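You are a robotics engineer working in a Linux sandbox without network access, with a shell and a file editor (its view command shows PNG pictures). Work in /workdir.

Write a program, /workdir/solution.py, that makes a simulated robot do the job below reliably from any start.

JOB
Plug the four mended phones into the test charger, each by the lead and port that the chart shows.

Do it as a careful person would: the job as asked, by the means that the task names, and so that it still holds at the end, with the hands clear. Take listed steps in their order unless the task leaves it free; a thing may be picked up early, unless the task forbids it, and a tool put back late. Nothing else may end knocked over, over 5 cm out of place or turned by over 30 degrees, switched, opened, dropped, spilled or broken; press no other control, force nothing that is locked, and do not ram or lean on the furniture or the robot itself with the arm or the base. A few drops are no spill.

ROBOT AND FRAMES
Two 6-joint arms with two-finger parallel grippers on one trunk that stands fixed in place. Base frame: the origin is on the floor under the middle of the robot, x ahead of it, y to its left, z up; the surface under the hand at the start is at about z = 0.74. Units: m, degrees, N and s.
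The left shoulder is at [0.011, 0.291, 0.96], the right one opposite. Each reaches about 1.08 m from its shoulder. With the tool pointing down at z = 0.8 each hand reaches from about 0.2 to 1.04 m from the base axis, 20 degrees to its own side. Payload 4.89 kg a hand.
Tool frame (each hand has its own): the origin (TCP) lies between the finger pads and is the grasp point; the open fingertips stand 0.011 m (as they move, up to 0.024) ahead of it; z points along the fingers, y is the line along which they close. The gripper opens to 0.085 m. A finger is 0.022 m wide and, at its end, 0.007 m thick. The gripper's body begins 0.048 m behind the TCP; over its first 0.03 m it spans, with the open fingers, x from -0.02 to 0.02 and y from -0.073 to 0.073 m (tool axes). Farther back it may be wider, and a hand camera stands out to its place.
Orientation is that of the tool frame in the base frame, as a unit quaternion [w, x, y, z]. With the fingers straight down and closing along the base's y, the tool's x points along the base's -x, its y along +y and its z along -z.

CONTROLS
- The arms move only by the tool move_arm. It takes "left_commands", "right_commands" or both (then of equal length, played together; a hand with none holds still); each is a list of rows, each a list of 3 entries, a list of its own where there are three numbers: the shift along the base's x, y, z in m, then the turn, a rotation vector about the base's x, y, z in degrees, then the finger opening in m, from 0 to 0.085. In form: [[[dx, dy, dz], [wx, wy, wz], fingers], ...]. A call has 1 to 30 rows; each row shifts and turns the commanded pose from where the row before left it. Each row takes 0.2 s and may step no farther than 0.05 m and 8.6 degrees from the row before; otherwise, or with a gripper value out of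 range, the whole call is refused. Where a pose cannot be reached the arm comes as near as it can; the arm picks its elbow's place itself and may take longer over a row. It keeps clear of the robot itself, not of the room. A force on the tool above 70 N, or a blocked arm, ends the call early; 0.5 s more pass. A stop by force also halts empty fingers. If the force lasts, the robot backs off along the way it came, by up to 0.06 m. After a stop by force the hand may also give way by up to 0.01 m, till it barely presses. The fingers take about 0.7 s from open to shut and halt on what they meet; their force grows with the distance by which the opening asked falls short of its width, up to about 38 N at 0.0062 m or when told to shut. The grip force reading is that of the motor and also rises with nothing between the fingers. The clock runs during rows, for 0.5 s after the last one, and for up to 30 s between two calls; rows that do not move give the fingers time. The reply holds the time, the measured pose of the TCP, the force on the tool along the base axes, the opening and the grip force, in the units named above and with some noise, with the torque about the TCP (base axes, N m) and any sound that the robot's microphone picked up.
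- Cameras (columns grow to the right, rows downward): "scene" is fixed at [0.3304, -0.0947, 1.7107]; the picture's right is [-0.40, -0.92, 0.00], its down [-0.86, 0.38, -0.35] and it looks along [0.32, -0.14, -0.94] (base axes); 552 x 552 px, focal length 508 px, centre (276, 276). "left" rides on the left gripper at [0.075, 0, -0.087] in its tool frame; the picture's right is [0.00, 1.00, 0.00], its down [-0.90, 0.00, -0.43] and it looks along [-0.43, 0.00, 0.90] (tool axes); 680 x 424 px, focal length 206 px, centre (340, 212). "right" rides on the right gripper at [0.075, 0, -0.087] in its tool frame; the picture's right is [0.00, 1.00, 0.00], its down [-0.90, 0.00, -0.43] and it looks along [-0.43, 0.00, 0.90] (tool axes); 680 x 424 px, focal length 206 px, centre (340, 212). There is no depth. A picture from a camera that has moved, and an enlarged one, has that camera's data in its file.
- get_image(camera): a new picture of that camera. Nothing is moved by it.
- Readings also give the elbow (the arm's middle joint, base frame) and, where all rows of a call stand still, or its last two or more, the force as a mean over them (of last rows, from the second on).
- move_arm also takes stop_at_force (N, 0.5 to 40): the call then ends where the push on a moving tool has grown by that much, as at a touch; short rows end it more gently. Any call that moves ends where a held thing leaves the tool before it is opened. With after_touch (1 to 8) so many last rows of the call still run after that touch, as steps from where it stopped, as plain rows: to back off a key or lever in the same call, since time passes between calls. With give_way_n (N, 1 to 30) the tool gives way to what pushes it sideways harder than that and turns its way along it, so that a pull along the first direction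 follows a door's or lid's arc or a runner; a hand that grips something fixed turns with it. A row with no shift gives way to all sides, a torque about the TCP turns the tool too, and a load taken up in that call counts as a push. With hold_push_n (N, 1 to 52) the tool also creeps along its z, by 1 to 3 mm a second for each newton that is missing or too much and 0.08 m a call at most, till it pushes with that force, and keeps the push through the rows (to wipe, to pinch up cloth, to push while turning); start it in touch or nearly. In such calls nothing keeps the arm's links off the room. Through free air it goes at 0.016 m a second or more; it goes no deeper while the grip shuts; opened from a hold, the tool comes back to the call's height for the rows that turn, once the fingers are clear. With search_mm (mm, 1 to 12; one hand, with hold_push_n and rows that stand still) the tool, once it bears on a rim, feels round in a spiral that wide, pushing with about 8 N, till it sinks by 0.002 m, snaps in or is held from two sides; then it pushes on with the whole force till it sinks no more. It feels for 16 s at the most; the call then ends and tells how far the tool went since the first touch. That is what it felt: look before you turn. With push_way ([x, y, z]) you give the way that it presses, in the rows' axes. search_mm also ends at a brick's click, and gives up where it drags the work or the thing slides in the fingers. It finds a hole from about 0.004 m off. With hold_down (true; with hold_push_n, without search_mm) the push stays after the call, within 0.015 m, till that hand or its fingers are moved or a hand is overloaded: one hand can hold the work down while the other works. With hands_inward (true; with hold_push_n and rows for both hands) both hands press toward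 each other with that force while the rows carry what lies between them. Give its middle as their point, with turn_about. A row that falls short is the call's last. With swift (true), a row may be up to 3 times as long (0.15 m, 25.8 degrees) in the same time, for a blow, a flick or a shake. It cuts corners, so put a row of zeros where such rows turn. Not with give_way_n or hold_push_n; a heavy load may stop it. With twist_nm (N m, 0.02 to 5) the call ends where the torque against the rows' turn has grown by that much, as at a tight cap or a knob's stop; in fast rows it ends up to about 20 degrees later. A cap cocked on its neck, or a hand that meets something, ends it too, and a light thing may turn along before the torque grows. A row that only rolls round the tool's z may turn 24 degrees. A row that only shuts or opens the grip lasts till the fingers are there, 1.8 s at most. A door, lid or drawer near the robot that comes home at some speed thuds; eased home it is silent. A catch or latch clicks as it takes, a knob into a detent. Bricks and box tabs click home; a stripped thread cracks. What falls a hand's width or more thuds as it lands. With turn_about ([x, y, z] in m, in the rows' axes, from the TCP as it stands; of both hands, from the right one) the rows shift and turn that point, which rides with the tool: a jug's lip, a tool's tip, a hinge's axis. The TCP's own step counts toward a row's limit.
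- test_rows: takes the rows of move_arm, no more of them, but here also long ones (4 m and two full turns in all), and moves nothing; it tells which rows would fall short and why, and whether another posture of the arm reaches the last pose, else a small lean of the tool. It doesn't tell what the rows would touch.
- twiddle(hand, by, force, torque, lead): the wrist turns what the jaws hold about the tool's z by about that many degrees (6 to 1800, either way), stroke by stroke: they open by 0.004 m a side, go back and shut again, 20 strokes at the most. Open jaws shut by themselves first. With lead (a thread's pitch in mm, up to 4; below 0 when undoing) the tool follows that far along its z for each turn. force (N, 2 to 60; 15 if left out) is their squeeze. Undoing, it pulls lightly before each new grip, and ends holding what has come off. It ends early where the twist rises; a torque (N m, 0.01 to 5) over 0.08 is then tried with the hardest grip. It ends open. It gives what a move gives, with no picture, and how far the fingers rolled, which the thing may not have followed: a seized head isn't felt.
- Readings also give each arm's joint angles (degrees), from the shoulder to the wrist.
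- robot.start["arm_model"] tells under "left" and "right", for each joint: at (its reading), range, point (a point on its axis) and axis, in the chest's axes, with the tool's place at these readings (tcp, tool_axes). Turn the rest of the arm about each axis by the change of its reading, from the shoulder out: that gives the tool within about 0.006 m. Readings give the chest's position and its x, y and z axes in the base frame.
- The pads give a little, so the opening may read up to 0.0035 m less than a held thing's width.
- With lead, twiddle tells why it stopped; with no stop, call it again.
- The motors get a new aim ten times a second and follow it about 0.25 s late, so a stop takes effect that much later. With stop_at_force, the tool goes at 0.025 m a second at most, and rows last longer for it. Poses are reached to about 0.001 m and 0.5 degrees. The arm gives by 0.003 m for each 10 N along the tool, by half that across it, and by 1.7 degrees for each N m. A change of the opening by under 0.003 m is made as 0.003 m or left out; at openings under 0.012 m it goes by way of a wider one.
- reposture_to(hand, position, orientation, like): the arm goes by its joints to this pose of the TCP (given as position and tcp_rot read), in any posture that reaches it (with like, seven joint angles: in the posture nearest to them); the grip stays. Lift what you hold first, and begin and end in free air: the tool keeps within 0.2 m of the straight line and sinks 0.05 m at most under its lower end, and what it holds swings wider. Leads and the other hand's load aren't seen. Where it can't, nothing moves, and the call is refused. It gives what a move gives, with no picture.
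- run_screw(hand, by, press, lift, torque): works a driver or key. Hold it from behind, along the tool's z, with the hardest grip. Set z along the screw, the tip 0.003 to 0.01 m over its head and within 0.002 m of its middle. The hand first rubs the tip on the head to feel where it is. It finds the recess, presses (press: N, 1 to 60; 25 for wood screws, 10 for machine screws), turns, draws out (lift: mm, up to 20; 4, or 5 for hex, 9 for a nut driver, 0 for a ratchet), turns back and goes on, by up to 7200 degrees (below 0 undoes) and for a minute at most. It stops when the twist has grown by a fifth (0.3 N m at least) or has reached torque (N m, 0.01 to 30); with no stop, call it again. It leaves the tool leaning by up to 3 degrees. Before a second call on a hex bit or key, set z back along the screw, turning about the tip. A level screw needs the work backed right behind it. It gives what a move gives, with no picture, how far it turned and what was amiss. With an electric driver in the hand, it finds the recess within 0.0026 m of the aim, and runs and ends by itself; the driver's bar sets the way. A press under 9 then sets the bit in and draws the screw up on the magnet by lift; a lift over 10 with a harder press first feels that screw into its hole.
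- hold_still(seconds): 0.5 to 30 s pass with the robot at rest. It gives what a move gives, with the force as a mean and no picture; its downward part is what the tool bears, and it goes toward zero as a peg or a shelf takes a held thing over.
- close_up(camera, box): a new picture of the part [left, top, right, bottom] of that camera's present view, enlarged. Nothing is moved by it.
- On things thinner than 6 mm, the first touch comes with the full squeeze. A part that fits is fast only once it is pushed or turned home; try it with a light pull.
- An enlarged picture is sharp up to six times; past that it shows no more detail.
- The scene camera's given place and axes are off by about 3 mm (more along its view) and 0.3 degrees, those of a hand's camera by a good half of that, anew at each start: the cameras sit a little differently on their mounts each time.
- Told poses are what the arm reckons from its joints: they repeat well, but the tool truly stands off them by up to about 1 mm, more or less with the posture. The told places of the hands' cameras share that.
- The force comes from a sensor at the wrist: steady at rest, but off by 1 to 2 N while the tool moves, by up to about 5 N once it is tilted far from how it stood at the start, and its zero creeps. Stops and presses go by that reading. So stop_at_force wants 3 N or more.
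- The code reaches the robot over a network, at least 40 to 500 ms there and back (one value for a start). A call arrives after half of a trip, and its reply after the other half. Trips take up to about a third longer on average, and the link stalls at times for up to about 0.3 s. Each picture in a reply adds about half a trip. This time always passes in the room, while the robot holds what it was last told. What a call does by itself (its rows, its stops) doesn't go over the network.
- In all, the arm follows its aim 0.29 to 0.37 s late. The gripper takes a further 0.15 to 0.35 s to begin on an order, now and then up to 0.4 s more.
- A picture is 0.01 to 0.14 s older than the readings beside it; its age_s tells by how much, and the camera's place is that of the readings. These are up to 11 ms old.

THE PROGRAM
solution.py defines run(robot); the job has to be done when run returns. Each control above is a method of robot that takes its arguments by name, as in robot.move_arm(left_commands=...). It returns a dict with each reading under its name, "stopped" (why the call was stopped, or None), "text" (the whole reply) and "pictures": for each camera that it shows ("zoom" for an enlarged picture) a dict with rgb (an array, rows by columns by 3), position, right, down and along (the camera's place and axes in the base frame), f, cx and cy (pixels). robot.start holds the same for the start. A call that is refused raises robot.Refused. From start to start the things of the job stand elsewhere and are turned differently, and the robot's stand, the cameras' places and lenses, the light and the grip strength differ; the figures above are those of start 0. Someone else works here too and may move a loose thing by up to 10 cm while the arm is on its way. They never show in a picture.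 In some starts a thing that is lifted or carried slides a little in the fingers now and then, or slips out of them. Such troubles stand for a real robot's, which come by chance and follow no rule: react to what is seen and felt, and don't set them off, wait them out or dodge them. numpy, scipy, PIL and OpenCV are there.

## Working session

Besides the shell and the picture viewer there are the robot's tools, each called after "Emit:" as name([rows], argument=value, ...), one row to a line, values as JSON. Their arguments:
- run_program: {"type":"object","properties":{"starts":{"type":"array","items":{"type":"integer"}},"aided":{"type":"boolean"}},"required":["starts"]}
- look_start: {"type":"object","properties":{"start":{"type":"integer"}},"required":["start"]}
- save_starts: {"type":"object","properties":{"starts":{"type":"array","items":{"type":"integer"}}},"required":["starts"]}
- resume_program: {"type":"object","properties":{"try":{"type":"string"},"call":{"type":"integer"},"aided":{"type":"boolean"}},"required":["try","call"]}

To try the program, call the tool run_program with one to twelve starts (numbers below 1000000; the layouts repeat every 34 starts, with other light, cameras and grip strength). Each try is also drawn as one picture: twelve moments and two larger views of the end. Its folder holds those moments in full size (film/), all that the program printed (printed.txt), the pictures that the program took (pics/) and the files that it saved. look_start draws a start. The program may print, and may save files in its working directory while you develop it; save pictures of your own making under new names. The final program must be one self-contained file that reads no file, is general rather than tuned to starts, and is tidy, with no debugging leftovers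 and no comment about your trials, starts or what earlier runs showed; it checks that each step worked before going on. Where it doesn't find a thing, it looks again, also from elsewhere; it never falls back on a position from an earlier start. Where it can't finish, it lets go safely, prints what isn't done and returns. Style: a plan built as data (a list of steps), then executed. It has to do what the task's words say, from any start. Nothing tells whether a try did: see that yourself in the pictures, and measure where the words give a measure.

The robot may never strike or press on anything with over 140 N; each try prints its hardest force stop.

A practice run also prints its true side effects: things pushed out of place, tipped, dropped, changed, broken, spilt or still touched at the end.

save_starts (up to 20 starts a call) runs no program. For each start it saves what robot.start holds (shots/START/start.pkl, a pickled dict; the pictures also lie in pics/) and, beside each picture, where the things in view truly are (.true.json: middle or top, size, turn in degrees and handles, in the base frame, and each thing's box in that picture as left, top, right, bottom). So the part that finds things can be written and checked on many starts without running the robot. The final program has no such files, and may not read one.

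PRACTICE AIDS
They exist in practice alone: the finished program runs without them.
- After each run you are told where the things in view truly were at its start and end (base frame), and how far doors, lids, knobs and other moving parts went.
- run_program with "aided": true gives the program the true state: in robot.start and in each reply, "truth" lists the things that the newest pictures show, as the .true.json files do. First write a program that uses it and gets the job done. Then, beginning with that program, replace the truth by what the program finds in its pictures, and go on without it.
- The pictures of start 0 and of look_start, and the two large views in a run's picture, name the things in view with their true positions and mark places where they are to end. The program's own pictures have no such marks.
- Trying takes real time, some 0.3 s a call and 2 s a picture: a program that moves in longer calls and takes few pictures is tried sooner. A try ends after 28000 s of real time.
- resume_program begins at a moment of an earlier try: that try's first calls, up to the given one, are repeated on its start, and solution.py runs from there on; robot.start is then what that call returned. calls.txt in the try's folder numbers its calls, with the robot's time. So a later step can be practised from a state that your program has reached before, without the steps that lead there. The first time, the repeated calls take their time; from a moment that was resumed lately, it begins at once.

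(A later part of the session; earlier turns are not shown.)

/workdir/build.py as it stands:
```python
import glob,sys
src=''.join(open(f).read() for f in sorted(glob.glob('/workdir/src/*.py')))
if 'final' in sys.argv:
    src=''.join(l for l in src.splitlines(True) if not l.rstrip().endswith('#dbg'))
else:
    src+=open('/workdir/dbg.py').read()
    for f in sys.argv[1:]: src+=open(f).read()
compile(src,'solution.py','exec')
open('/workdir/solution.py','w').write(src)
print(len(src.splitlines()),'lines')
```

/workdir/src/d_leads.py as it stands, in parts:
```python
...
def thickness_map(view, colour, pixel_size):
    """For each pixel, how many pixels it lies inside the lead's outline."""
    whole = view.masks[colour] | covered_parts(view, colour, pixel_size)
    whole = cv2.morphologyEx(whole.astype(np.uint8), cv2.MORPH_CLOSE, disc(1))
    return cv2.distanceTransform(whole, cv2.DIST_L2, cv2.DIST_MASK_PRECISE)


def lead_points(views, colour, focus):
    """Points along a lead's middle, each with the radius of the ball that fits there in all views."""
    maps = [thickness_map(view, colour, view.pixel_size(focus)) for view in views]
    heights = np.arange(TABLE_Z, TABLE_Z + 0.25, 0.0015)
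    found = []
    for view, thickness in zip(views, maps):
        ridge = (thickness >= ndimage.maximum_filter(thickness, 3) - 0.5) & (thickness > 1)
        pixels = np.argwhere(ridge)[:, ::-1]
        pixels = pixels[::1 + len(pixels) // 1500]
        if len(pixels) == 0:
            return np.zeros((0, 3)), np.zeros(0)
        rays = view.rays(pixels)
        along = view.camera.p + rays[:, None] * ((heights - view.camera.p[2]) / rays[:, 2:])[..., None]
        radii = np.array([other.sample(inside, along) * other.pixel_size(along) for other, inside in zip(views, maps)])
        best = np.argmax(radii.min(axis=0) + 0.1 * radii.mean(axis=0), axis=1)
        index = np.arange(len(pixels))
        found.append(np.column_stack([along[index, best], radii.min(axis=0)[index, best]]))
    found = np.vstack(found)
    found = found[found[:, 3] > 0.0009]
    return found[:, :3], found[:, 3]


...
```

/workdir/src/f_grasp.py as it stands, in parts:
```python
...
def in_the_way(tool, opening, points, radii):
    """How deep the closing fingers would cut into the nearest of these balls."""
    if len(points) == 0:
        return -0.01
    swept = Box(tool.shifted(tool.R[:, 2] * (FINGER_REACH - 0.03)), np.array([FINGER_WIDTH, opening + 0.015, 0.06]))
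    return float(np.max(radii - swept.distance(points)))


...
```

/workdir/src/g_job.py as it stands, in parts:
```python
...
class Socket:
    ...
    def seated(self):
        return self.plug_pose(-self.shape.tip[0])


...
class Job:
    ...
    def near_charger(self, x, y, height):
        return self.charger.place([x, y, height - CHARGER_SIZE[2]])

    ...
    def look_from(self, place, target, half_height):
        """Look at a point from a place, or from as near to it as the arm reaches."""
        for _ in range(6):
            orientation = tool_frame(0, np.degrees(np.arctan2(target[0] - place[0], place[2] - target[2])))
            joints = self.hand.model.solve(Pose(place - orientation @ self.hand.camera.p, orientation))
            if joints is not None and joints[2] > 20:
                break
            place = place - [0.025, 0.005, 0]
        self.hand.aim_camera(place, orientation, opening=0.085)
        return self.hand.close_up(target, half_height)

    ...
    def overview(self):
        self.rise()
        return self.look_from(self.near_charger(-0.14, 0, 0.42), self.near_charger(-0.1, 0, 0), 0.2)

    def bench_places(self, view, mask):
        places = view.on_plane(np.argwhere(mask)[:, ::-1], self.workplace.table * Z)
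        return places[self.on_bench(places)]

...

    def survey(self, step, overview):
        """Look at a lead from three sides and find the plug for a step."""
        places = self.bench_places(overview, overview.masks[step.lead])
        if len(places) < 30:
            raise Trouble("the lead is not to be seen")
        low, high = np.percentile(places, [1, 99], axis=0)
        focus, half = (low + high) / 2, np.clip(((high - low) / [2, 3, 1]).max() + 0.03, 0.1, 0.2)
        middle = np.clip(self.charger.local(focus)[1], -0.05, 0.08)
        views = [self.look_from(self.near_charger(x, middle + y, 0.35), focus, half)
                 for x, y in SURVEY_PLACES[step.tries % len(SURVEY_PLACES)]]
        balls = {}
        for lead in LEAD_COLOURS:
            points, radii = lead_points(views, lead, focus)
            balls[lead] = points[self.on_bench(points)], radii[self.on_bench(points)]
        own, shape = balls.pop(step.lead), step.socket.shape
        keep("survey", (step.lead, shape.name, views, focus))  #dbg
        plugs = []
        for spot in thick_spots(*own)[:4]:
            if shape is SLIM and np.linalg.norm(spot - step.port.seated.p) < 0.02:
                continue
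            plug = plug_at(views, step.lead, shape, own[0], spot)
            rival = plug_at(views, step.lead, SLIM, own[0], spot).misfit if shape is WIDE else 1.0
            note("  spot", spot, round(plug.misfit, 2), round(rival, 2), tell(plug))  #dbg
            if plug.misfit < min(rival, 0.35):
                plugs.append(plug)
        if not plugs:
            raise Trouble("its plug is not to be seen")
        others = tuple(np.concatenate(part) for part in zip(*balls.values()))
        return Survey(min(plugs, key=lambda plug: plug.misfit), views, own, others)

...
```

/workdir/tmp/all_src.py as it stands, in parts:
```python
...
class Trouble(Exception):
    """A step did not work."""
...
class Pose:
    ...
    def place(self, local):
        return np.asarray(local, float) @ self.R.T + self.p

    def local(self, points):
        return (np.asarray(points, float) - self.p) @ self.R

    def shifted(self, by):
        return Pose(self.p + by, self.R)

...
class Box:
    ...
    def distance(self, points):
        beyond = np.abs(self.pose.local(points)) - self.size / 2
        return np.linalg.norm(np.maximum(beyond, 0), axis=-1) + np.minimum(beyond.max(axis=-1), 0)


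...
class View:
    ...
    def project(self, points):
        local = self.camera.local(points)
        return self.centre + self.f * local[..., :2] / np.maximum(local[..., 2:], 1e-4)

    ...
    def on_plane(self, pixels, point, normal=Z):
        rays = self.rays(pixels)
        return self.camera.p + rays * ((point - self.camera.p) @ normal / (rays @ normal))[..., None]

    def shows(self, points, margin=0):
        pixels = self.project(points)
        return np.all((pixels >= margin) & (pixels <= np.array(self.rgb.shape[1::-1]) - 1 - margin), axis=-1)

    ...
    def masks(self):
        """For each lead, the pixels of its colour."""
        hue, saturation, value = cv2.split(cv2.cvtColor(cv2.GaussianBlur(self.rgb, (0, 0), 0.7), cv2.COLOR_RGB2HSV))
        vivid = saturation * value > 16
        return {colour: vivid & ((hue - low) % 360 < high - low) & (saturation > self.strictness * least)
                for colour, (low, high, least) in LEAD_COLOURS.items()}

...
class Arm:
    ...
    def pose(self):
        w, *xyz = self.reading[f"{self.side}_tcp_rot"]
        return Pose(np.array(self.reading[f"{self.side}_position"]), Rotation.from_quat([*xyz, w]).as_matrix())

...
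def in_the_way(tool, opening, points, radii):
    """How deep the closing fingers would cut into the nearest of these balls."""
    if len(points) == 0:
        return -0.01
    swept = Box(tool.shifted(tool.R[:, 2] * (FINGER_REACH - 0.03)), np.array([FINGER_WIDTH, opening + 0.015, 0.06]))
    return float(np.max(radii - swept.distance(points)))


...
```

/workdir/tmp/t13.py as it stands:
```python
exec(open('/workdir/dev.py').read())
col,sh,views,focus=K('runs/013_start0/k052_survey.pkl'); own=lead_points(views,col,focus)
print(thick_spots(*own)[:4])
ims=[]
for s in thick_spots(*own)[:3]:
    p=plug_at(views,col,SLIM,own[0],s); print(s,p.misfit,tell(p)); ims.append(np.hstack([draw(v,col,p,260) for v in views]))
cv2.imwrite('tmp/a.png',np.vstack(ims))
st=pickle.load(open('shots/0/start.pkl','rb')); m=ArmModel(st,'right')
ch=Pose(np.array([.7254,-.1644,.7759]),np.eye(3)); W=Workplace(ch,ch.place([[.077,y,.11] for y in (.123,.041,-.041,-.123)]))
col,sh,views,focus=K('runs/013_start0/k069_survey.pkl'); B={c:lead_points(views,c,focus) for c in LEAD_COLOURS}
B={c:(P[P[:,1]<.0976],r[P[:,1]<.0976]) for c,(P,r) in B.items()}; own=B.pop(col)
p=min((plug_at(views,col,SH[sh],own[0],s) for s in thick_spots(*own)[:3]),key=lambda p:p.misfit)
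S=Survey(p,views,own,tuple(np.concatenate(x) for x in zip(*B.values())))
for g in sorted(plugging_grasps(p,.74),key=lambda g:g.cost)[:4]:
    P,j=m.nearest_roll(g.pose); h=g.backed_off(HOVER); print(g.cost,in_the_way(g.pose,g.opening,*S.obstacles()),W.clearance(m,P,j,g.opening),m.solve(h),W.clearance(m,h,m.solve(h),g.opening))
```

View /workdir/tmp/a.png

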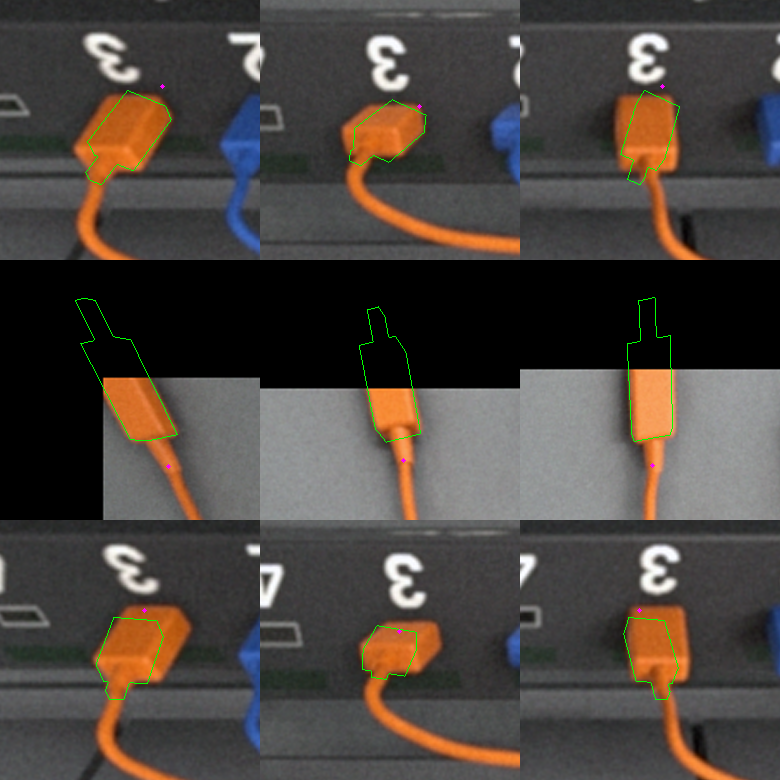

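```bash
cd /workdir && cat >> tmp/t13.py <<'EOF'
for c,(P,r) in list(B.items())+[('own',own)]:
    d=np.array([in_the_way(g.pose,g.opening,P[i:i+1],r[i:i+1]) for i in range(len(P))])
    far=Box(p.pose.shifted(-0.008*p.pose.R[:,0]),np.add(p.shape.body,[.016,0,0])).distance(P)>.004 if len(P) else []
    if len(P): print(c,np.c_[P,r,d][(d>0)&(far|(c!='own'))][:6])
EOF
python3 tmp/t13.py | tail -12
```

```text
[array([ 0.7263, -0.187 ,  0.7877]), array([ 0.5732, -0.1833,  0.7445]), array([ 0.7254, -0.1873,  0.7994]), array([0.6856, 0.1098, 0.7562])]
[ 0.7263 -0.187   0.7877] 0.38801050356581857 slim p[ 0.726  -0.1853  0.7875] head 125 pitch -71 roll 11 | wide orange plug err [-0.8  1.5 -0.8]
[ 0.5732 -0.1833  0.7445] 0.049958457708448 slim p[ 0.5695 -0.1836  0.7442] head 8 pitch 16 roll 4 | slim orange plug err [-2.2 -0.7 -2. ]
[ 0.7254 -0.1873  0.7994] 0.39847023799436226 slim p[ 0.726  -0.1892  0.7923] head -122 pitch -81 roll 9 | wide orange plug err [-1.  -2.1  4. ]
1.3252722612771164 0.005306833270627176 0.004677791521772263 [  31.6335   45.2912   86.8118  159.0353  103.2398 -155.7368] 0.03737767325335504
2.3071605042766508 0.0049795371896273945 0.004998716797907877 [  31.6334   45.2321   86.8032  158.9677  103.2397 -155.7369] 0.03796001621422812
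2.3249419292885327 0.005306943381290008 0.0063061892962427805 [  31.6335   45.2912   86.8118  159.0353  103.2398 -155.7368] 0.03884466817548318
3.3071605042766508 0.0049795371896273945 0.006936884396883223 [  31.6334   45.2321   86.8032  158.9677  103.2397 -155.7369] 0.039405509957950516
yellow []
blue []
orange []
own [[0.7248 0.0631 0.7535 0.003  0.005 ]]
```

```bash
cd /workdir && python3 - <<'EOF'
s=open('src/d_leads.py').read()
s=s.replace('''    found = found[found[:, 3] > 0.0009]
''','''    found = found[found[:, 3] > 0.0009]
    found = found[cKDTree(found[:, :3]).query_ball_point(found[:, :3], 0.0028, return_length=True) > 3]
''')
open('src/d_leads.py','w').write(s)
s=open('src/f_grasp.py').read()
s=s.replace('''    """How deep the closing fingers would cut into the nearest of these balls."""
    if len(points) == 0:''','''    """How deep the closing fingers would cut into these balls, but for the nearest two."""
    if len(points) < 3:''')
s=s.replace("return float(np.max(radii - swept.distance(points)))","return float(np.sort(radii - swept.distance(points))[-3])")
open('src/f_grasp.py','w').write(s)
s=open('src/g_job.py').read()
a=s.index("    def survey("); b=s.index("        middle = np.clip(self.charger.local(focus)")
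s=s[:a]+'''    def where_to_look(self, step, overview):
        """The middle of the loose plugs of a lead, else of the whole lead, and how far to look about it."""
        pixel_size = overview.pixel_size(self.near_charger(-0.1, 0, 0))
        places = self.bench_places(overview, thickness_map(overview, step.lead, pixel_size) > 0.0033 / pixel_size)
        if step.socket is not step.port:
            plugged = overview.on_plane(overview.project(step.port.seated.p), self.workplace.table * Z)
            places = places[np.linalg.norm(places - plugged, axis=1) > 0.03]
        if len(places) < 5 or step.tries % 3 == 2:
            places = self.bench_places(overview, overview.masks[step.lead])
        if len(places) < 5:
            raise Trouble("the lead is not to be seen")
        low, high = places.min(axis=0), places.max(axis=0)
        return (low + high) / 2, max(((high - low) / 2).max() + 0.05, 0.09)

    def survey(self, step, overview):
        """Look at a lead from three sides and find the plug for a step."""
        focus, half = self.where_to_look(step, overview)
'''+s[b:]
s=s.replace("np.degrees(np.arctan2(target[0] - place[0], place[2] - target[2])))","np.degrees(np.arctan2(target[0] - place[0], place[2] - target[2])) - 6)")
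s=s.replace('''            if plug.misfit < min(rival, 0.35):''','''            if plug.misfit < min(rival, 0.35) and sum(view.shows(plug.pose.p, 0.02 / view.pixel_size(spot)) for view in views) > 1:''')
open('src/g_job.py','w').write(s)
EOF
python3 tmp/t13.py | tail -8; timeout 200 python3 tmp/t6.py | grep -c unreach; python3 build.py
```

```text
1.3035409548858974 -0.01738250763201344 0.004684764437974897 [  31.6014   45.2838   86.728   158.8424  103.1601 -155.7695] 0.037455452638106866
2.3032080937795554 -0.017382396678311315 0.0063569473580614 [  31.6014   45.2839   86.728   158.8424  103.1601 -155.7695] 0.03892058548896412
2.307085724647891 -0.017717022555267394 0.005013361509520435 [  31.6012   45.2237   86.7189  158.7732  103.16   -155.7696] 0.03805080036472364
3.307085724647891 -0.017717022555267394 0.007001576527307424 [  31.6012   45.2237   86.7189  158.7732  103.16   -155.7696] 0.03949401886997132
yellow []
blue []
orange []
own []
0
1423 lines
```

Emit:
run_program(starts=[0,1,3,5,10,31], aided=true)

```text
start 0: the program ran to its end; ended at 906 s after 476 calls; force stops 0; side effects: none; picture: runs/014_start0/film.png
truly, at the start (base frame, m): yellow lead middle [0.534, -0.126, 0.743]; wide yellow plug middle [0.627, -0.091, 0.744], turned -80.0 degrees; slim yellow plug middle [0.636, -0.139, 0.744], turned -86.0 degrees; blue lead middle [0.534, -0.196, 0.742]; wide blue plug middle [0.636, -0.194, 0.744], turned -104.0 degrees; slim blue plug middle [0.624, -0.243, 0.744], turned -104.0 degrees; orange lead middle [0.483, -0.274, 0.742]; wide orange plug middle [0.584, -0.284, 0.744], turned -110.0 degrees; slim orange plug middle [0.566, -0.331, 0.744], turned -110.0 degrees; red lead middle [0.644, 0.032, 0.742]; wide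 red plug middle [0.741, 0.064, 0.744], turned -86.0 degrees; slim red plug middle [0.744, 0.014, 0.744], turned -86.0 degrees; plus contact middle [0.622, 0.121, 0.755], turned -90.0 degrees; heat sensor middle [0.686, 0.115, 0.755], turned -90.0 degrees; white phone middle [0.803, -0.042, 0.816], turned -90.0 degrees; bridge contact middle [0.556, 0.121, 0.755], turned -90.0 degrees
truly, at the end (base frame, m): yellow lead middle [0.775, -0.077, 0.878]; wide yellow plug middle [0.726, -0.099, 0.789], turned 90.0 degrees; slim yellow plug middle [0.803, -0.124, 0.899], turned 90.0 degrees; blue lead middle [0.777, -0.055, 0.863]; wide blue plug middle [0.726, -0.143, 0.788], turned 91.0 degrees; slim blue plug middle [0.803, -0.041, 0.899], turned 89.0 degrees; orange lead middle [0.681, -0.123, 0.789]; wide orange plug middle [0.726, -0.187, 0.789], turned 91.0 degrees; slim orange plug middle [0.562, -0.183, 0.745], turned 122.0 degrees; red lead middle [0.772, -0.178, 0.867]; wide red plug middle [0.726, -0.231, 0.788], turned 91.0 degrees; slim red plug middle [0.803, -0.206, 0.899], turned 90.0 degrees; pink phone middle [0.803, -0.124, 0.816], turned -90.0 degrees; black phone middle [0.803, -0.206, 0.816], turned -90.0 degrees; green phone middle [0.803, -0.288, 0.816], turned -90.0 degrees; white phone middle [0.803, -0.042, 0.816], turned -90.0 degrees
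the yellow lead into the pink phone: the plug does not go in
the orange lead into the green phone: the fingers did not get what they were to take
the orange lead into the green phone: its plug is not to be seen
the orange lead into the green phone: its plug is not to be seen
the orange lead into the green phone: its plug is not to be seen
the orange lead into the green phone: the fingers did not get what they were to take
the orange lead into the green phone: its plug is not to be seen
the orange lead into the green phone: its plug is not to be seen
Not done: the orange lead into the green phone.

start 1: the program ran to its end; ended at 1001 s after 513 calls; force stops 0; side effects: none; picture: runs/014_start1/film.png
truly, at the start (base frame, m): yellow lead middle [0.618, -0.088, 0.744]; wide yellow plug middle [0.718, -0.072, 0.745], turned -94.0 degrees; slim yellow plug middle [0.713, -0.122, 0.744], turned -96.0 degrees; blue lead middle [0.659, -0.188, 0.742]; wide blue plug middle [0.76, -0.174, 0.744], turned -96.0 degrees; slim blue plug middle [0.754, -0.224, 0.744], turned -96.0 degrees; orange lead middle [0.679, -0.391, 0.742]; wide orange plug middle [0.771, -0.348, 0.744], turned -79.0 degrees; slim orange plug middle [0.78, -0.397, 0.744], turned -79.0 degrees; red lead middle [0.653, -0.041, 0.742]; wide red plug middle [0.738, 0.015, 0.744], turned -70.0 degrees; slim red plug middle [0.755, -0.032, 0.744], turned -71.0 degrees; minus contact middle [0.656, 0.169, 0.755], turned -90.0 degrees; bridge contact middle [0.656, 0.121, 0.755], turned -90.0 degrees; bridge contact middle [0.722, 0.169, 0.755], turned -90.0 degrees; plus contact middle [0.722, 0.121, 0.755], turned -90.0 degrees
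truly, at the end (base frame, m): yellow lead middle [0.878, -0.083, 0.862]; wide yellow plug middle [0.826, -0.099, 0.789], turned 91.0 degrees; slim yellow plug middle [0.903, -0.124, 0.899], turned -92.0 degrees; blue lead middle [0.875, -0.056, 0.862]; wide blue plug middle [0.826, -0.143, 0.788], turned 90.0 degrees; slim blue plug middle [0.903, -0.042, 0.899], turned 88.0 degrees; orange lead middle [0.856, -0.268, 0.854]; wide orange plug middle [0.825, -0.187, 0.789], turned 90.0 degrees; slim orange plug middle [0.903, -0.288, 0.899], turned 91.0 degrees; red lead middle [0.875, -0.209, 0.863]; wide red plug middle [0.826, -0.231, 0.789], turned 91.0 degrees; slim red plug middle [0.903, -0.206, 0.899], turned -89.0 degrees; pink phone middle [0.903, -0.124, 0.816], turned -90.0 degrees; black phone middle [0.903, -0.206, 0.816], turned -90.0 degrees; white phone middle [0.903, -0.042, 0.816], turned -90.0 degrees; green phone middle [0.903, -0.288, 0.816], turned -90.0 degrees
the yellow lead into the pink phone: the plug does not go in
the orange lead into the green phone: its plug is not to be seen
the orange lead into the green phone: its plug is not to be seen
the orange lead into the green phone: its plug is not to be seen
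the orange lead into the green phone: its plug is not to be seen
the orange lead into the green phone: its plug is not to be seen
the orange lead into the green phone: its plug is not to be seen
Not done: the orange lead into the green phone.

start 3: the program ran to its end; ended at 739 s after 393 calls; force stops 0; side effects: none; picture: runs/014_start3/film.png
truly, at the start (base frame, m): yellow lead middle [0.52, -0.226, 0.742]; wide yellow plug middle [0.592, -0.154, 0.744], turned -60.0 degrees; slim yellow plug middle [0.617, -0.198, 0.744], turned -60.0 degrees; blue lead middle [0.55, -0.325, 0.743]; wide blue plug middle [0.637, -0.268, 0.744], turned -76.0 degrees; slim blue plug middle [0.65, -0.317, 0.744], turned -76.0 degrees; orange lead middle [0.467, -0.384, 0.741]; wide orange plug middle [0.559, -0.342, 0.744], turned -80.0 degrees; slim orange plug middle [0.568, -0.391, 0.744], turned -80.0 degrees; red lead middle [0.47, -0.059, 0.742]; wide red plug middle [0.568, -0.033, 0.744], turned -90.0 degrees; slim red plug middle [0.568, -0.083, 0.744], turned -90.0 degrees; heat sensor middle [0.686, 0.065, 0.755], turned -90.0 degrees; plus contact middle [0.622, 0.071, 0.755], turned -90.0 degrees; white phone middle [0.803, -0.092, 0.816], turned -90.0 degrees; connector middle [0.686, 0.123, 0.758], turned -90.0 degrees
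truly, at the end (base frame, m): yellow lead middle [0.776, -0.196, 0.862]; wide yellow plug middle [0.726, -0.149, 0.789], turned 89.0 degrees; slim yellow plug middle [0.803, -0.174, 0.899], turned 90.0 degrees; blue lead middle [0.761, -0.12, 0.857]; wide blue plug middle [0.726, -0.193, 0.789], turned 89.0 degrees; slim blue plug middle [0.803, -0.092, 0.899], turned 89.0 degrees; orange lead middle [0.756, -0.318, 0.85]; wide orange plug middle [0.726, -0.237, 0.789], turned 90.0 degrees; slim orange plug middle [0.803, -0.338, 0.899], turned 90.0 degrees; red lead middle [0.794, -0.234, 0.885]; wide red plug middle [0.726, -0.281, 0.788], turned 90.0 degrees; slim red plug middle [0.803, -0.256, 0.899], turned 90.0 degrees; pink phone middle [0.803, -0.174, 0.816], turned -90.0 degrees; black phone middle [0.803, -0.256, 0.816], turned -90.0 degrees; white phone middle [0.803, -0.092, 0.816], turned -90.0 degrees; green phone middle [0.804, -0.338, 0.816], turned -90.0 degrees
the orange lead into the green phone: its plug is not to be seen
the orange lead into the green phone: its plug is not to be seen
the orange lead into the green phone: its plug is not to be seen
the orange lead into the green phone: its plug is not to be seen
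the orange lead into the green phone: its plug is not to be seen
the orange lead into the green phone: its plug is not to be seen
Not done: the orange lead into the green phone.

start 5: the program ran to its end; ended at 786 s after 428 calls; force stops 0; side effects: none; picture: runs/014_start5/film.png
truly, at the start (base frame, m): yellow lead middle [0.64, -0.154, 0.742]; wide yellow plug middle [0.728, -0.135, 0.744], turned -95.0 degrees; slim yellow plug middle [0.746, -0.16, 0.744], turned -84.0 degrees; blue lead middle [0.647, -0.262, 0.742]; wide blue plug middle [0.745, -0.235, 0.744], turned -89.0 degrees; slim blue plug middle [0.746, -0.285, 0.744], turned -89.0 degrees; orange lead middle [0.619, -0.401, 0.742]; wide orange plug middle [0.705, -0.347, 0.744], turned -72.0 degrees; slim orange plug middle [0.72, -0.395, 0.744], turned -72.0 degrees; red lead middle [0.686, -0.059, 0.742]; wide red plug middle [0.764, 0.004, 0.744], turned -63.0 degrees; slim red plug middle [0.787, -0.04, 0.744], turned -70.0 degrees; bridge contact middle [0.656, 0.071, 0.755], turned -90.0 degrees; minus contact middle [0.656, 0.119, 0.755], turned -90.0 degrees; plus contact middle [0.722, 0.071, 0.755], turned -90.0 degrees; bridge contact middle [0.722, 0.119, 0.755], turned -90.0 degrees
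truly, at the end (base frame, m): yellow lead middle [0.872, -0.121, 0.875]; wide yellow plug middle [0.826, -0.149, 0.788], turned 90.0 degrees; slim yellow plug middle [0.903, -0.174, 0.899], turned 90.0 degrees; blue lead middle [0.883, -0.11, 0.856]; wide blue plug middle [0.826, -0.193, 0.788], turned 91.0 degrees; slim blue plug middle [0.903, -0.092, 0.899], turned 89.0 degrees; orange lead middle [0.857, -0.318, 0.853]; wide orange plug middle [0.826, -0.237, 0.789], turned 90.0 degrees; slim orange plug middle [0.903, -0.338, 0.899], turned 92.0 degrees; red lead middle [0.867, -0.288, 0.847]; wide red plug middle [0.826, -0.281, 0.789], turned 90.0 degrees; slim red plug middle [0.902, -0.256, 0.899], turned -88.0 degrees; black phone middle [0.903, -0.256, 0.816], turned -90.0 degrees; pink phone middle [0.903, -0.174, 0.816], turned -90.0 degrees; green phone middle [0.903, -0.338, 0.816], turned -90.0 degrees; white phone middle [0.903, -0.092, 0.816], turned -90.0 degrees
the yellow lead into the pink phone: the fingers did not get what they were to take
the yellow lead into the pink phone: the fingers did not get what they were to take
the orange lead into the green phone: its plug is not to be seen
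the orange lead into the green phone: its plug is not to be seen
the orange lead into the green phone: its plug is not to be seen
the orange lead into the green phone: its plug is not to be seen
the orange lead into the green phone: its plug is not to be seen
the orange lead into the green phone: its plug is not to be seen
Not done: the orange lead into the green phone.

start 10: the program ran to its end; ended at 587 s after 334 calls; force stops 0; side effects: none; picture: runs/014_start10/film.png
truly, at the start (base frame, m): yellow lead middle [0.614, -0.112, 0.743]; wide yellow plug middle [0.718, -0.152, 0.744], turned -122.0 degrees; slim yellow plug middle [0.671, -0.186, 0.744], turned -121.0 degrees; blue lead middle [0.658, -0.228, 0.742]; wide blue plug middle [0.762, -0.224, 0.744], turned -106.0 degrees; slim blue plug middle [0.748, -0.272, 0.744], turned -106.0 degrees; orange lead middle [0.702, -0.435, 0.742]; wide orange plug middle [0.802, -0.416, 0.744], turned -94.0 degrees; slim orange plug middle [0.798, -0.466, 0.744], turned -94.0 degrees; red lead middle [0.604, -0.079, 0.743]; wide red plug middle [0.696, -0.046, 0.744], turned -86.0 degrees; slim red plug middle [0.708, -0.103, 0.745], turned -91.0 degrees; bridge contact middle [0.656, 0.071, 0.755], turned -90.0 degrees; minus contact middle [0.656, 0.119, 0.755], turned -90.0 degrees; plus contact middle [0.722, 0.071, 0.755], turned -90.0 degrees; bridge contact middle [0.722, 0.119, 0.755], turned -90.0 degrees
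truly, at the end (base frame, m): yellow lead middle [0.875, -0.117, 0.867]; wide yellow plug middle [0.826, -0.149, 0.788], turned 91.0 degrees; slim yellow plug middle [0.902, -0.174, 0.899], turned 91.0 degrees; blue lead middle [0.877, -0.106, 0.858]; wide blue plug middle [0.826, -0.193, 0.788], turned 90.0 degrees; slim blue plug middle [0.903, -0.092, 0.899], turned 88.0 degrees; orange lead middle [0.779, -0.283, 0.773]; wide orange plug middle [0.826, -0.237, 0.789], turned 88.0 degrees; slim orange plug middle [0.724, -0.273, 0.744], turned 87.0 degrees; red lead middle [0.653, -0.039, 0.744]; wide red plug middle [0.757, -0.036, 0.745], turned 90.0 degrees; slim red plug middle [0.735, -0.063, 0.744], turned 74.0 degrees; heat sensor middle [0.786, 0.065, 0.755], turned -90.0 degrees; plus contact middle [0.722, 0.071, 0.755], turned -90.0 degrees; white phone middle [0.903, -0.092, 0.816], turned -90.0 degrees; contact rest middle [0.748, 0.095, 0.745], turned -90.0 degrees
Not done: a pose is out of reach.

start 31: the program ran to its end; ended at 994 s after 497 calls; force stops 0; side effects: none; picture: runs/014_start31/film.png
truly, at the start (base frame, m): yellow lead middle [0.638, -0.065, 0.742]; wide yellow plug middle [0.739, -0.07, 0.744], turned -105.0 degrees; slim yellow plug middle [0.725, -0.117, 0.744], turned -107.0 degrees; blue lead middle [0.604, -0.211, 0.742]; wide blue plug middle [0.706, -0.212, 0.744], turned -105.0 degrees; slim blue plug middle [0.693, -0.261, 0.744], turned -105.0 degrees; orange lead middle [0.731, -0.42, 0.742]; wide orange plug middle [0.817, -0.366, 0.744], turned -72.0 degrees; slim orange plug middle [0.832, -0.413, 0.744], turned -72.0 degrees; red lead middle [0.588, -0.001, 0.743]; wide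 red plug middle [0.689, 0.033, 0.744], turned -80.0 degrees; slim red plug middle [0.677, 0.009, 0.744], turned -68.0 degrees; minus contact middle [0.656, 0.169, 0.755], turned -90.0 degrees; bridge contact middle [0.656, 0.121, 0.755], turned -90.0 degrees; bridge contact middle [0.722, 0.169, 0.755], turned -90.0 degrees; plus contact middle [0.722, 0.121, 0.755], turned -90.0 degrees
truly, at the end (base frame, m): yellow lead middle [0.882, -0.093, 0.877]; wide yellow plug middle [0.826, -0.099, 0.789], turned 90.0 degrees; slim yellow plug middle [0.903, -0.124, 0.899], turned -89.0 degrees; blue lead middle [0.878, -0.058, 0.863]; wide blue plug middle [0.826, -0.143, 0.788], turned 90.0 degrees; slim blue plug middle [0.903, -0.042, 0.899], turned 88.0 degrees; orange lead middle [0.853, -0.268, 0.854]; wide orange plug middle [0.826, -0.187, 0.789], turned 90.0 degrees; slim orange plug middle [0.903, -0.288, 0.899], turned 91.0 degrees; red lead middle [0.767, -0.201, 0.785]; wide red plug middle [0.826, -0.231, 0.788], turned 91.0 degrees; slim red plug middle [0.615, -0.22, 0.747], turned 12.0 degrees; green phone middle [0.903, -0.288, 0.816], turned -90.0 degrees; black phone middle [0.903, -0.206, 0.816], turned -90.0 degrees; pink phone middle [0.903, -0.124, 0.816], turned -90.0 degrees; white phone middle [0.903, -0.042, 0.816], turned -90.0 degrees
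the yellow lead into the pink phone: the plug is not to be seen in the fingers
the orange lead into the green phone: its plug is not to be seen
the orange lead into the green phone: its plug is not to be seen
the red lead into the black phone: its plug is not to be seen
the red lead into the black phone: the right hand was held up on its way
the red lead into the black phone: its plug is not to be seen
the red lead into the black phone: the right hand was held up on its way
Not done: the right hand was held up on its way.
```

```bash
cd /workdir; ls; wc -l src/*.py dbg.py dev.py build.py; cat src/a_head.py src/b_view.py
```

```text
base.py
build.py
dbg.py
dev.py
exp.py
grid.py
pics
runs
shots
solution.py
src
start0
tmp
  142 src/a_head.py
   84 src/b_view.py
  188 src/c_fixture.py
  156 src/d_leads.py
  174 src/e_arm.py
  146 src/f_grasp.py
  468 src/g_job.py
   65 dbg.py
   22 dev.py
   10 build.py
 1455 total
"""Plug four phones into the test charger, each by the lead and port on the chart.

The right hand does the work.  It takes a lying plug with the tool leaning over the cord, so
that a turn of the wrist stands the plug on end above its socket, and pushes it home.  The wide
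plug of a lead goes into the charger first, then the slim one into the phone.
"""
from dataclasses import dataclass, field
from functools import cached_property
from itertools import permutations, product

import cv2
import numpy as np
from scipy import ndimage
from scipy.optimize import least_squares
from scipy.spatial import cKDTree
from scipy.spatial.transform import Rotation
from scipy.special import expit

X, Y, Z = np.eye(3)
TABLE_Z = 0.74

# Least and greatest hue, in degrees, and least saturation of each lead.
LEAD_COLOURS = {"yellow": (36, 68, 0.45), "blue": (205, 238, 0.42), "orange": (13, 36, 0.58), "red": (-6, 13, 0.46)}
# Red, green and blue of each phone, as shares of the white one's.
PHONE_COLOURS = {"white": (1, 1, 1), "pink": (0.95, 0.55, 0.68), "green": (0.25, 0.62, 0.4), "black": (0.2, 0.2, 0.2)}

# Sizes of the things, in metres.
CHARGER_SIZE = np.array([0.049, 0.188, 0.036])
PORT_PITCH = 0.044
PORT_BEHIND_MIDDLE = 0.003
PHONE_TOP = 0.146
RACK_PITCH = 0.082
PHONE_SIZE = np.array([0.014, 0.068, 0.14])
CORD_RADIUS = 0.0018
CORD_LENGTH = 0.29
FINGER_WIDTH = 0.022
FINGER_REACH = 0.024

# Places of the tool from which to look for the charger.
SEARCH_PLACES = ((0.72, -0.21, 1.06), (0.64, -0.1, 1.1), (0.66, -0.3, 1.1), (0.75, -0.15, 1.12))
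# Sets of places, from the charger, from which to look at a lead.
SURVEY_PLACES = (((-0.12, 0.16), (-0.3, 0.0), (-0.12, -0.16)), ((-0.22, 0.14), (-0.07, 0.0), (-0.22, -0.14)),
                 ((-0.08, 0.1), (-0.28, 0.1), (-0.16, -0.15)))
# Places about a socket's middle at which to try a plug.
PROBES = 0.001 * np.array([[(0, 0), (-0.9, 0), (0.9, 0), (-1.8, 0), (1.8, 0)],
                           [(0, 0), (0, 0.9), (0, -0.9), (-2.6, 0), (2.6, 0)]])
# How freely a fit may move a plug (see Pose.nudged): one that lies, and one between the fingers.
LOOSE = np.array([4, 4, 4, 15, 15, 15])
HELD = np.array([2, 1, 0.7, 0.01, 1.5, 0.3])
MOST_TRIES = 7

HOVER = 0.075
TRAVEL_HEIGHT = 0.25
INSPECTION_HEIGHT = 0.025
ROW_TIME = 0.2
STILL = (np.zeros(3), np.zeros(3))


@dataclass(frozen=True)
class PlugShape:
    """A plug in its own frame: x toward the tip, y across its width, origin mid-body.

    leans are the angles between the tool and the plug at which it may be held, the best first.
    """
    name: str
    body: tuple
    tip: tuple
    hole: tuple
    rounding: float
    leans: tuple
    sleeve: float = 0.008


WIDE = PlugShape("wide", body=(0.0253, 0.017, 0.009), tip=(0.0095, 0.012, 0.0045), hole=(0.0056, 0.0132),
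                 rounding=0.0012, leans=(60, 52, 44))
SLIM = PlugShape("slim", body=(0.023, 0.013, 0.008), tip=(0.007, 0.0083, 0.0026), hole=(0.0037, 0.0094),
                 rounding=0.0024, leans=(72, 64, 56))


class Trouble(Exception):
    """A step did not work."""


# ---------------------------------------------------------------- geometry

def unit(v):
    return v / np.linalg.norm(v, axis=-1, keepdims=True)


def turn(axis, degrees):
    return Rotation.from_rotvec(np.radians(degrees) * np.asarray(axis, float)).as_matrix()


def turn_between(first, second):
    """The rotation vector, in degrees about the base axes, from one orientation to another."""
    return np.degrees(Rotation.from_matrix(second @ first.T).as_rotvec())


def tool_frame(yaw, lean, roll=0.0):
    """The tool leaning from straight down toward the heading yaw; at roll 0 its camera is below."""
    return turn(Z, yaw) @ turn(Y, -lean) @ np.diag([-1.0, 1.0, -1.0]) @ turn(Z, roll)


def heading_of(v):
    return np.degrees(np.arctan2(v[1], v[0]))


@dataclass
class Pose:
    p: np.ndarray
    R: np.ndarray

    def __matmul__(self, other):
        return Pose(self.p + self.R @ other.p, self.R @ other.R)

    def inverse(self):
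        return Pose(-self.R.T @ self.p, self.R.T)

    def place(self, local):
        return np.asarray(local, float) @ self.R.T + self.p

    def local(self, points):
        return (np.asarray(points, float) - self.p) @ self.R

    def shifted(self, by):
        return Pose(self.p + by, self.R)

    def nudged(self, change):
        """Moved by six small numbers in its own frame: millimetres, then degrees."""
        return self @ Pose(np.asarray(change[:3]) / 1000, Rotation.from_rotvec(np.radians(change[3:6])).as_matrix())


@dataclass
class Box:
    pose: Pose
    size: np.ndarray

    def distance(self, points):
        beyond = np.abs(self.pose.local(points)) - self.size / 2
        return np.linalg.norm(np.maximum(beyond, 0), axis=-1) + np.minimum(beyond.max(axis=-1), 0)


# ---------------------------------------------------------------- pictures

@dataclass
class Calibration:
    """Corrections of a camera: of its told place (see Pose.nudged) and of its colour cast."""
    mount: np.ndarray = field(default_factory=lambda: np.zeros(6))
    gains: np.ndarray = field(default_factory=lambda: np.ones(3))


class View:
    """A picture with its camera; blinds are boxes that hide what lies behind them."""

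    def __init__(self, picture, calibration, blinds=()):
        self.rgb = (picture["rgb"] * calibration.gains).astype(np.float32)
        self.blinds = list(blinds)
        self.strictness = 1.0
        axes = np.array([picture["right"], picture["down"], picture["along"]], float).T
        self.told = Pose(np.array(picture["position"], float), Rotation.from_matrix(axes).as_matrix())
        self.camera = self.told.nudged(calibration.mount)
        self.f = float(picture["f"])
        self.centre = np.array([picture["cx"], picture["cy"]], float) - 0.5

    def project(self, points):
        local = self.camera.local(points)
        return self.centre + self.f * local[..., :2] / np.maximum(local[..., 2:], 1e-4)

    def rays(self, pixels):
        flat = (np.asarray(pixels, float) - self.centre) / self.f
        return unit(np.concatenate([flat, np.ones_like(flat[..., :1])], axis=-1) @ self.camera.R.T)

    def on_plane(self, pixels, point, normal=Z):
        rays = self.rays(pixels)
        return self.camera.p + rays * ((point - self.camera.p) @ normal / (rays @ normal))[..., None]

    def shows(self, points, margin=0):
        pixels = self.project(points)
        return np.all((pixels >= margin) & (pixels <= np.array(self.rgb.shape[1::-1]) - 1 - margin), axis=-1)

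    def sample(self, image, points, how=cv2.INTER_LINEAR):
        """The values of an image of this view at a two-dimensional grid of points."""
        return cv2.remap(image, self.project(points).astype(np.float32), None, how)

    def pixel_size(self, points):
        return self.camera.local(points)[..., 2] / self.f

    @cached_property
    def grey(self):
        return self.rgb.mean(axis=2)

    @cached_property
    def masks(self):
        """For each lead, the pixels of its colour."""
        hue, saturation, value = cv2.split(cv2.cvtColor(cv2.GaussianBlur(self.rgb, (0, 0), 0.7), cv2.COLOR_RGB2HSV))
        vivid = saturation * value > 16
        return {colour: vivid & ((hue - low) % 360 < high - low) & (saturation > self.strictness * least)
                for colour, (low, high, least) in LEAD_COLOURS.items()}

    def other_leads(self, colour):
        return np.any([mask for name, mask in self.masks.items() if name != colour], axis=0)


def disc(radius):
    return cv2.getStructuringElement(cv2.MORPH_ELLIPSE, (2 * round(radius) + 1,) * 2)


def plane_grid(pose, half_x, half_y, step):
    """Points of the plane z = 0 of a pose; rows run along its x, columns along its y."""
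    xs, ys = (step * np.arange(-round(half / step), round(half / step) + 1) for half in (half_x, half_y))
    gx, gy = np.meshgrid(xs, ys, indexing="ij")
    return pose.place(np.stack([gx, gy, np.zeros_like(gx)], axis=-1))


def peak(score, grid):
    """The place of a score map's maximum, between the grid's points, and its height."""
    row, column = np.unravel_index(np.argmax(score[1:-1, 1:-1]), np.subtract(score.shape, 2))
    row, column = row + 1, column + 1
    place = grid[row, column].copy()
    for before, after in (((row - 1, column), (row + 1, column)), ((row, column - 1), (row, column + 1))):
        bend = score[before] - 2 * score[row, column] + score[after]
        if bend < 0:
            place += (grid[after] - grid[before]) / 2 * np.clip((score[before] - score[after]) / (2 * bend), -1, 1)
    return place, float(score[row, column])
```

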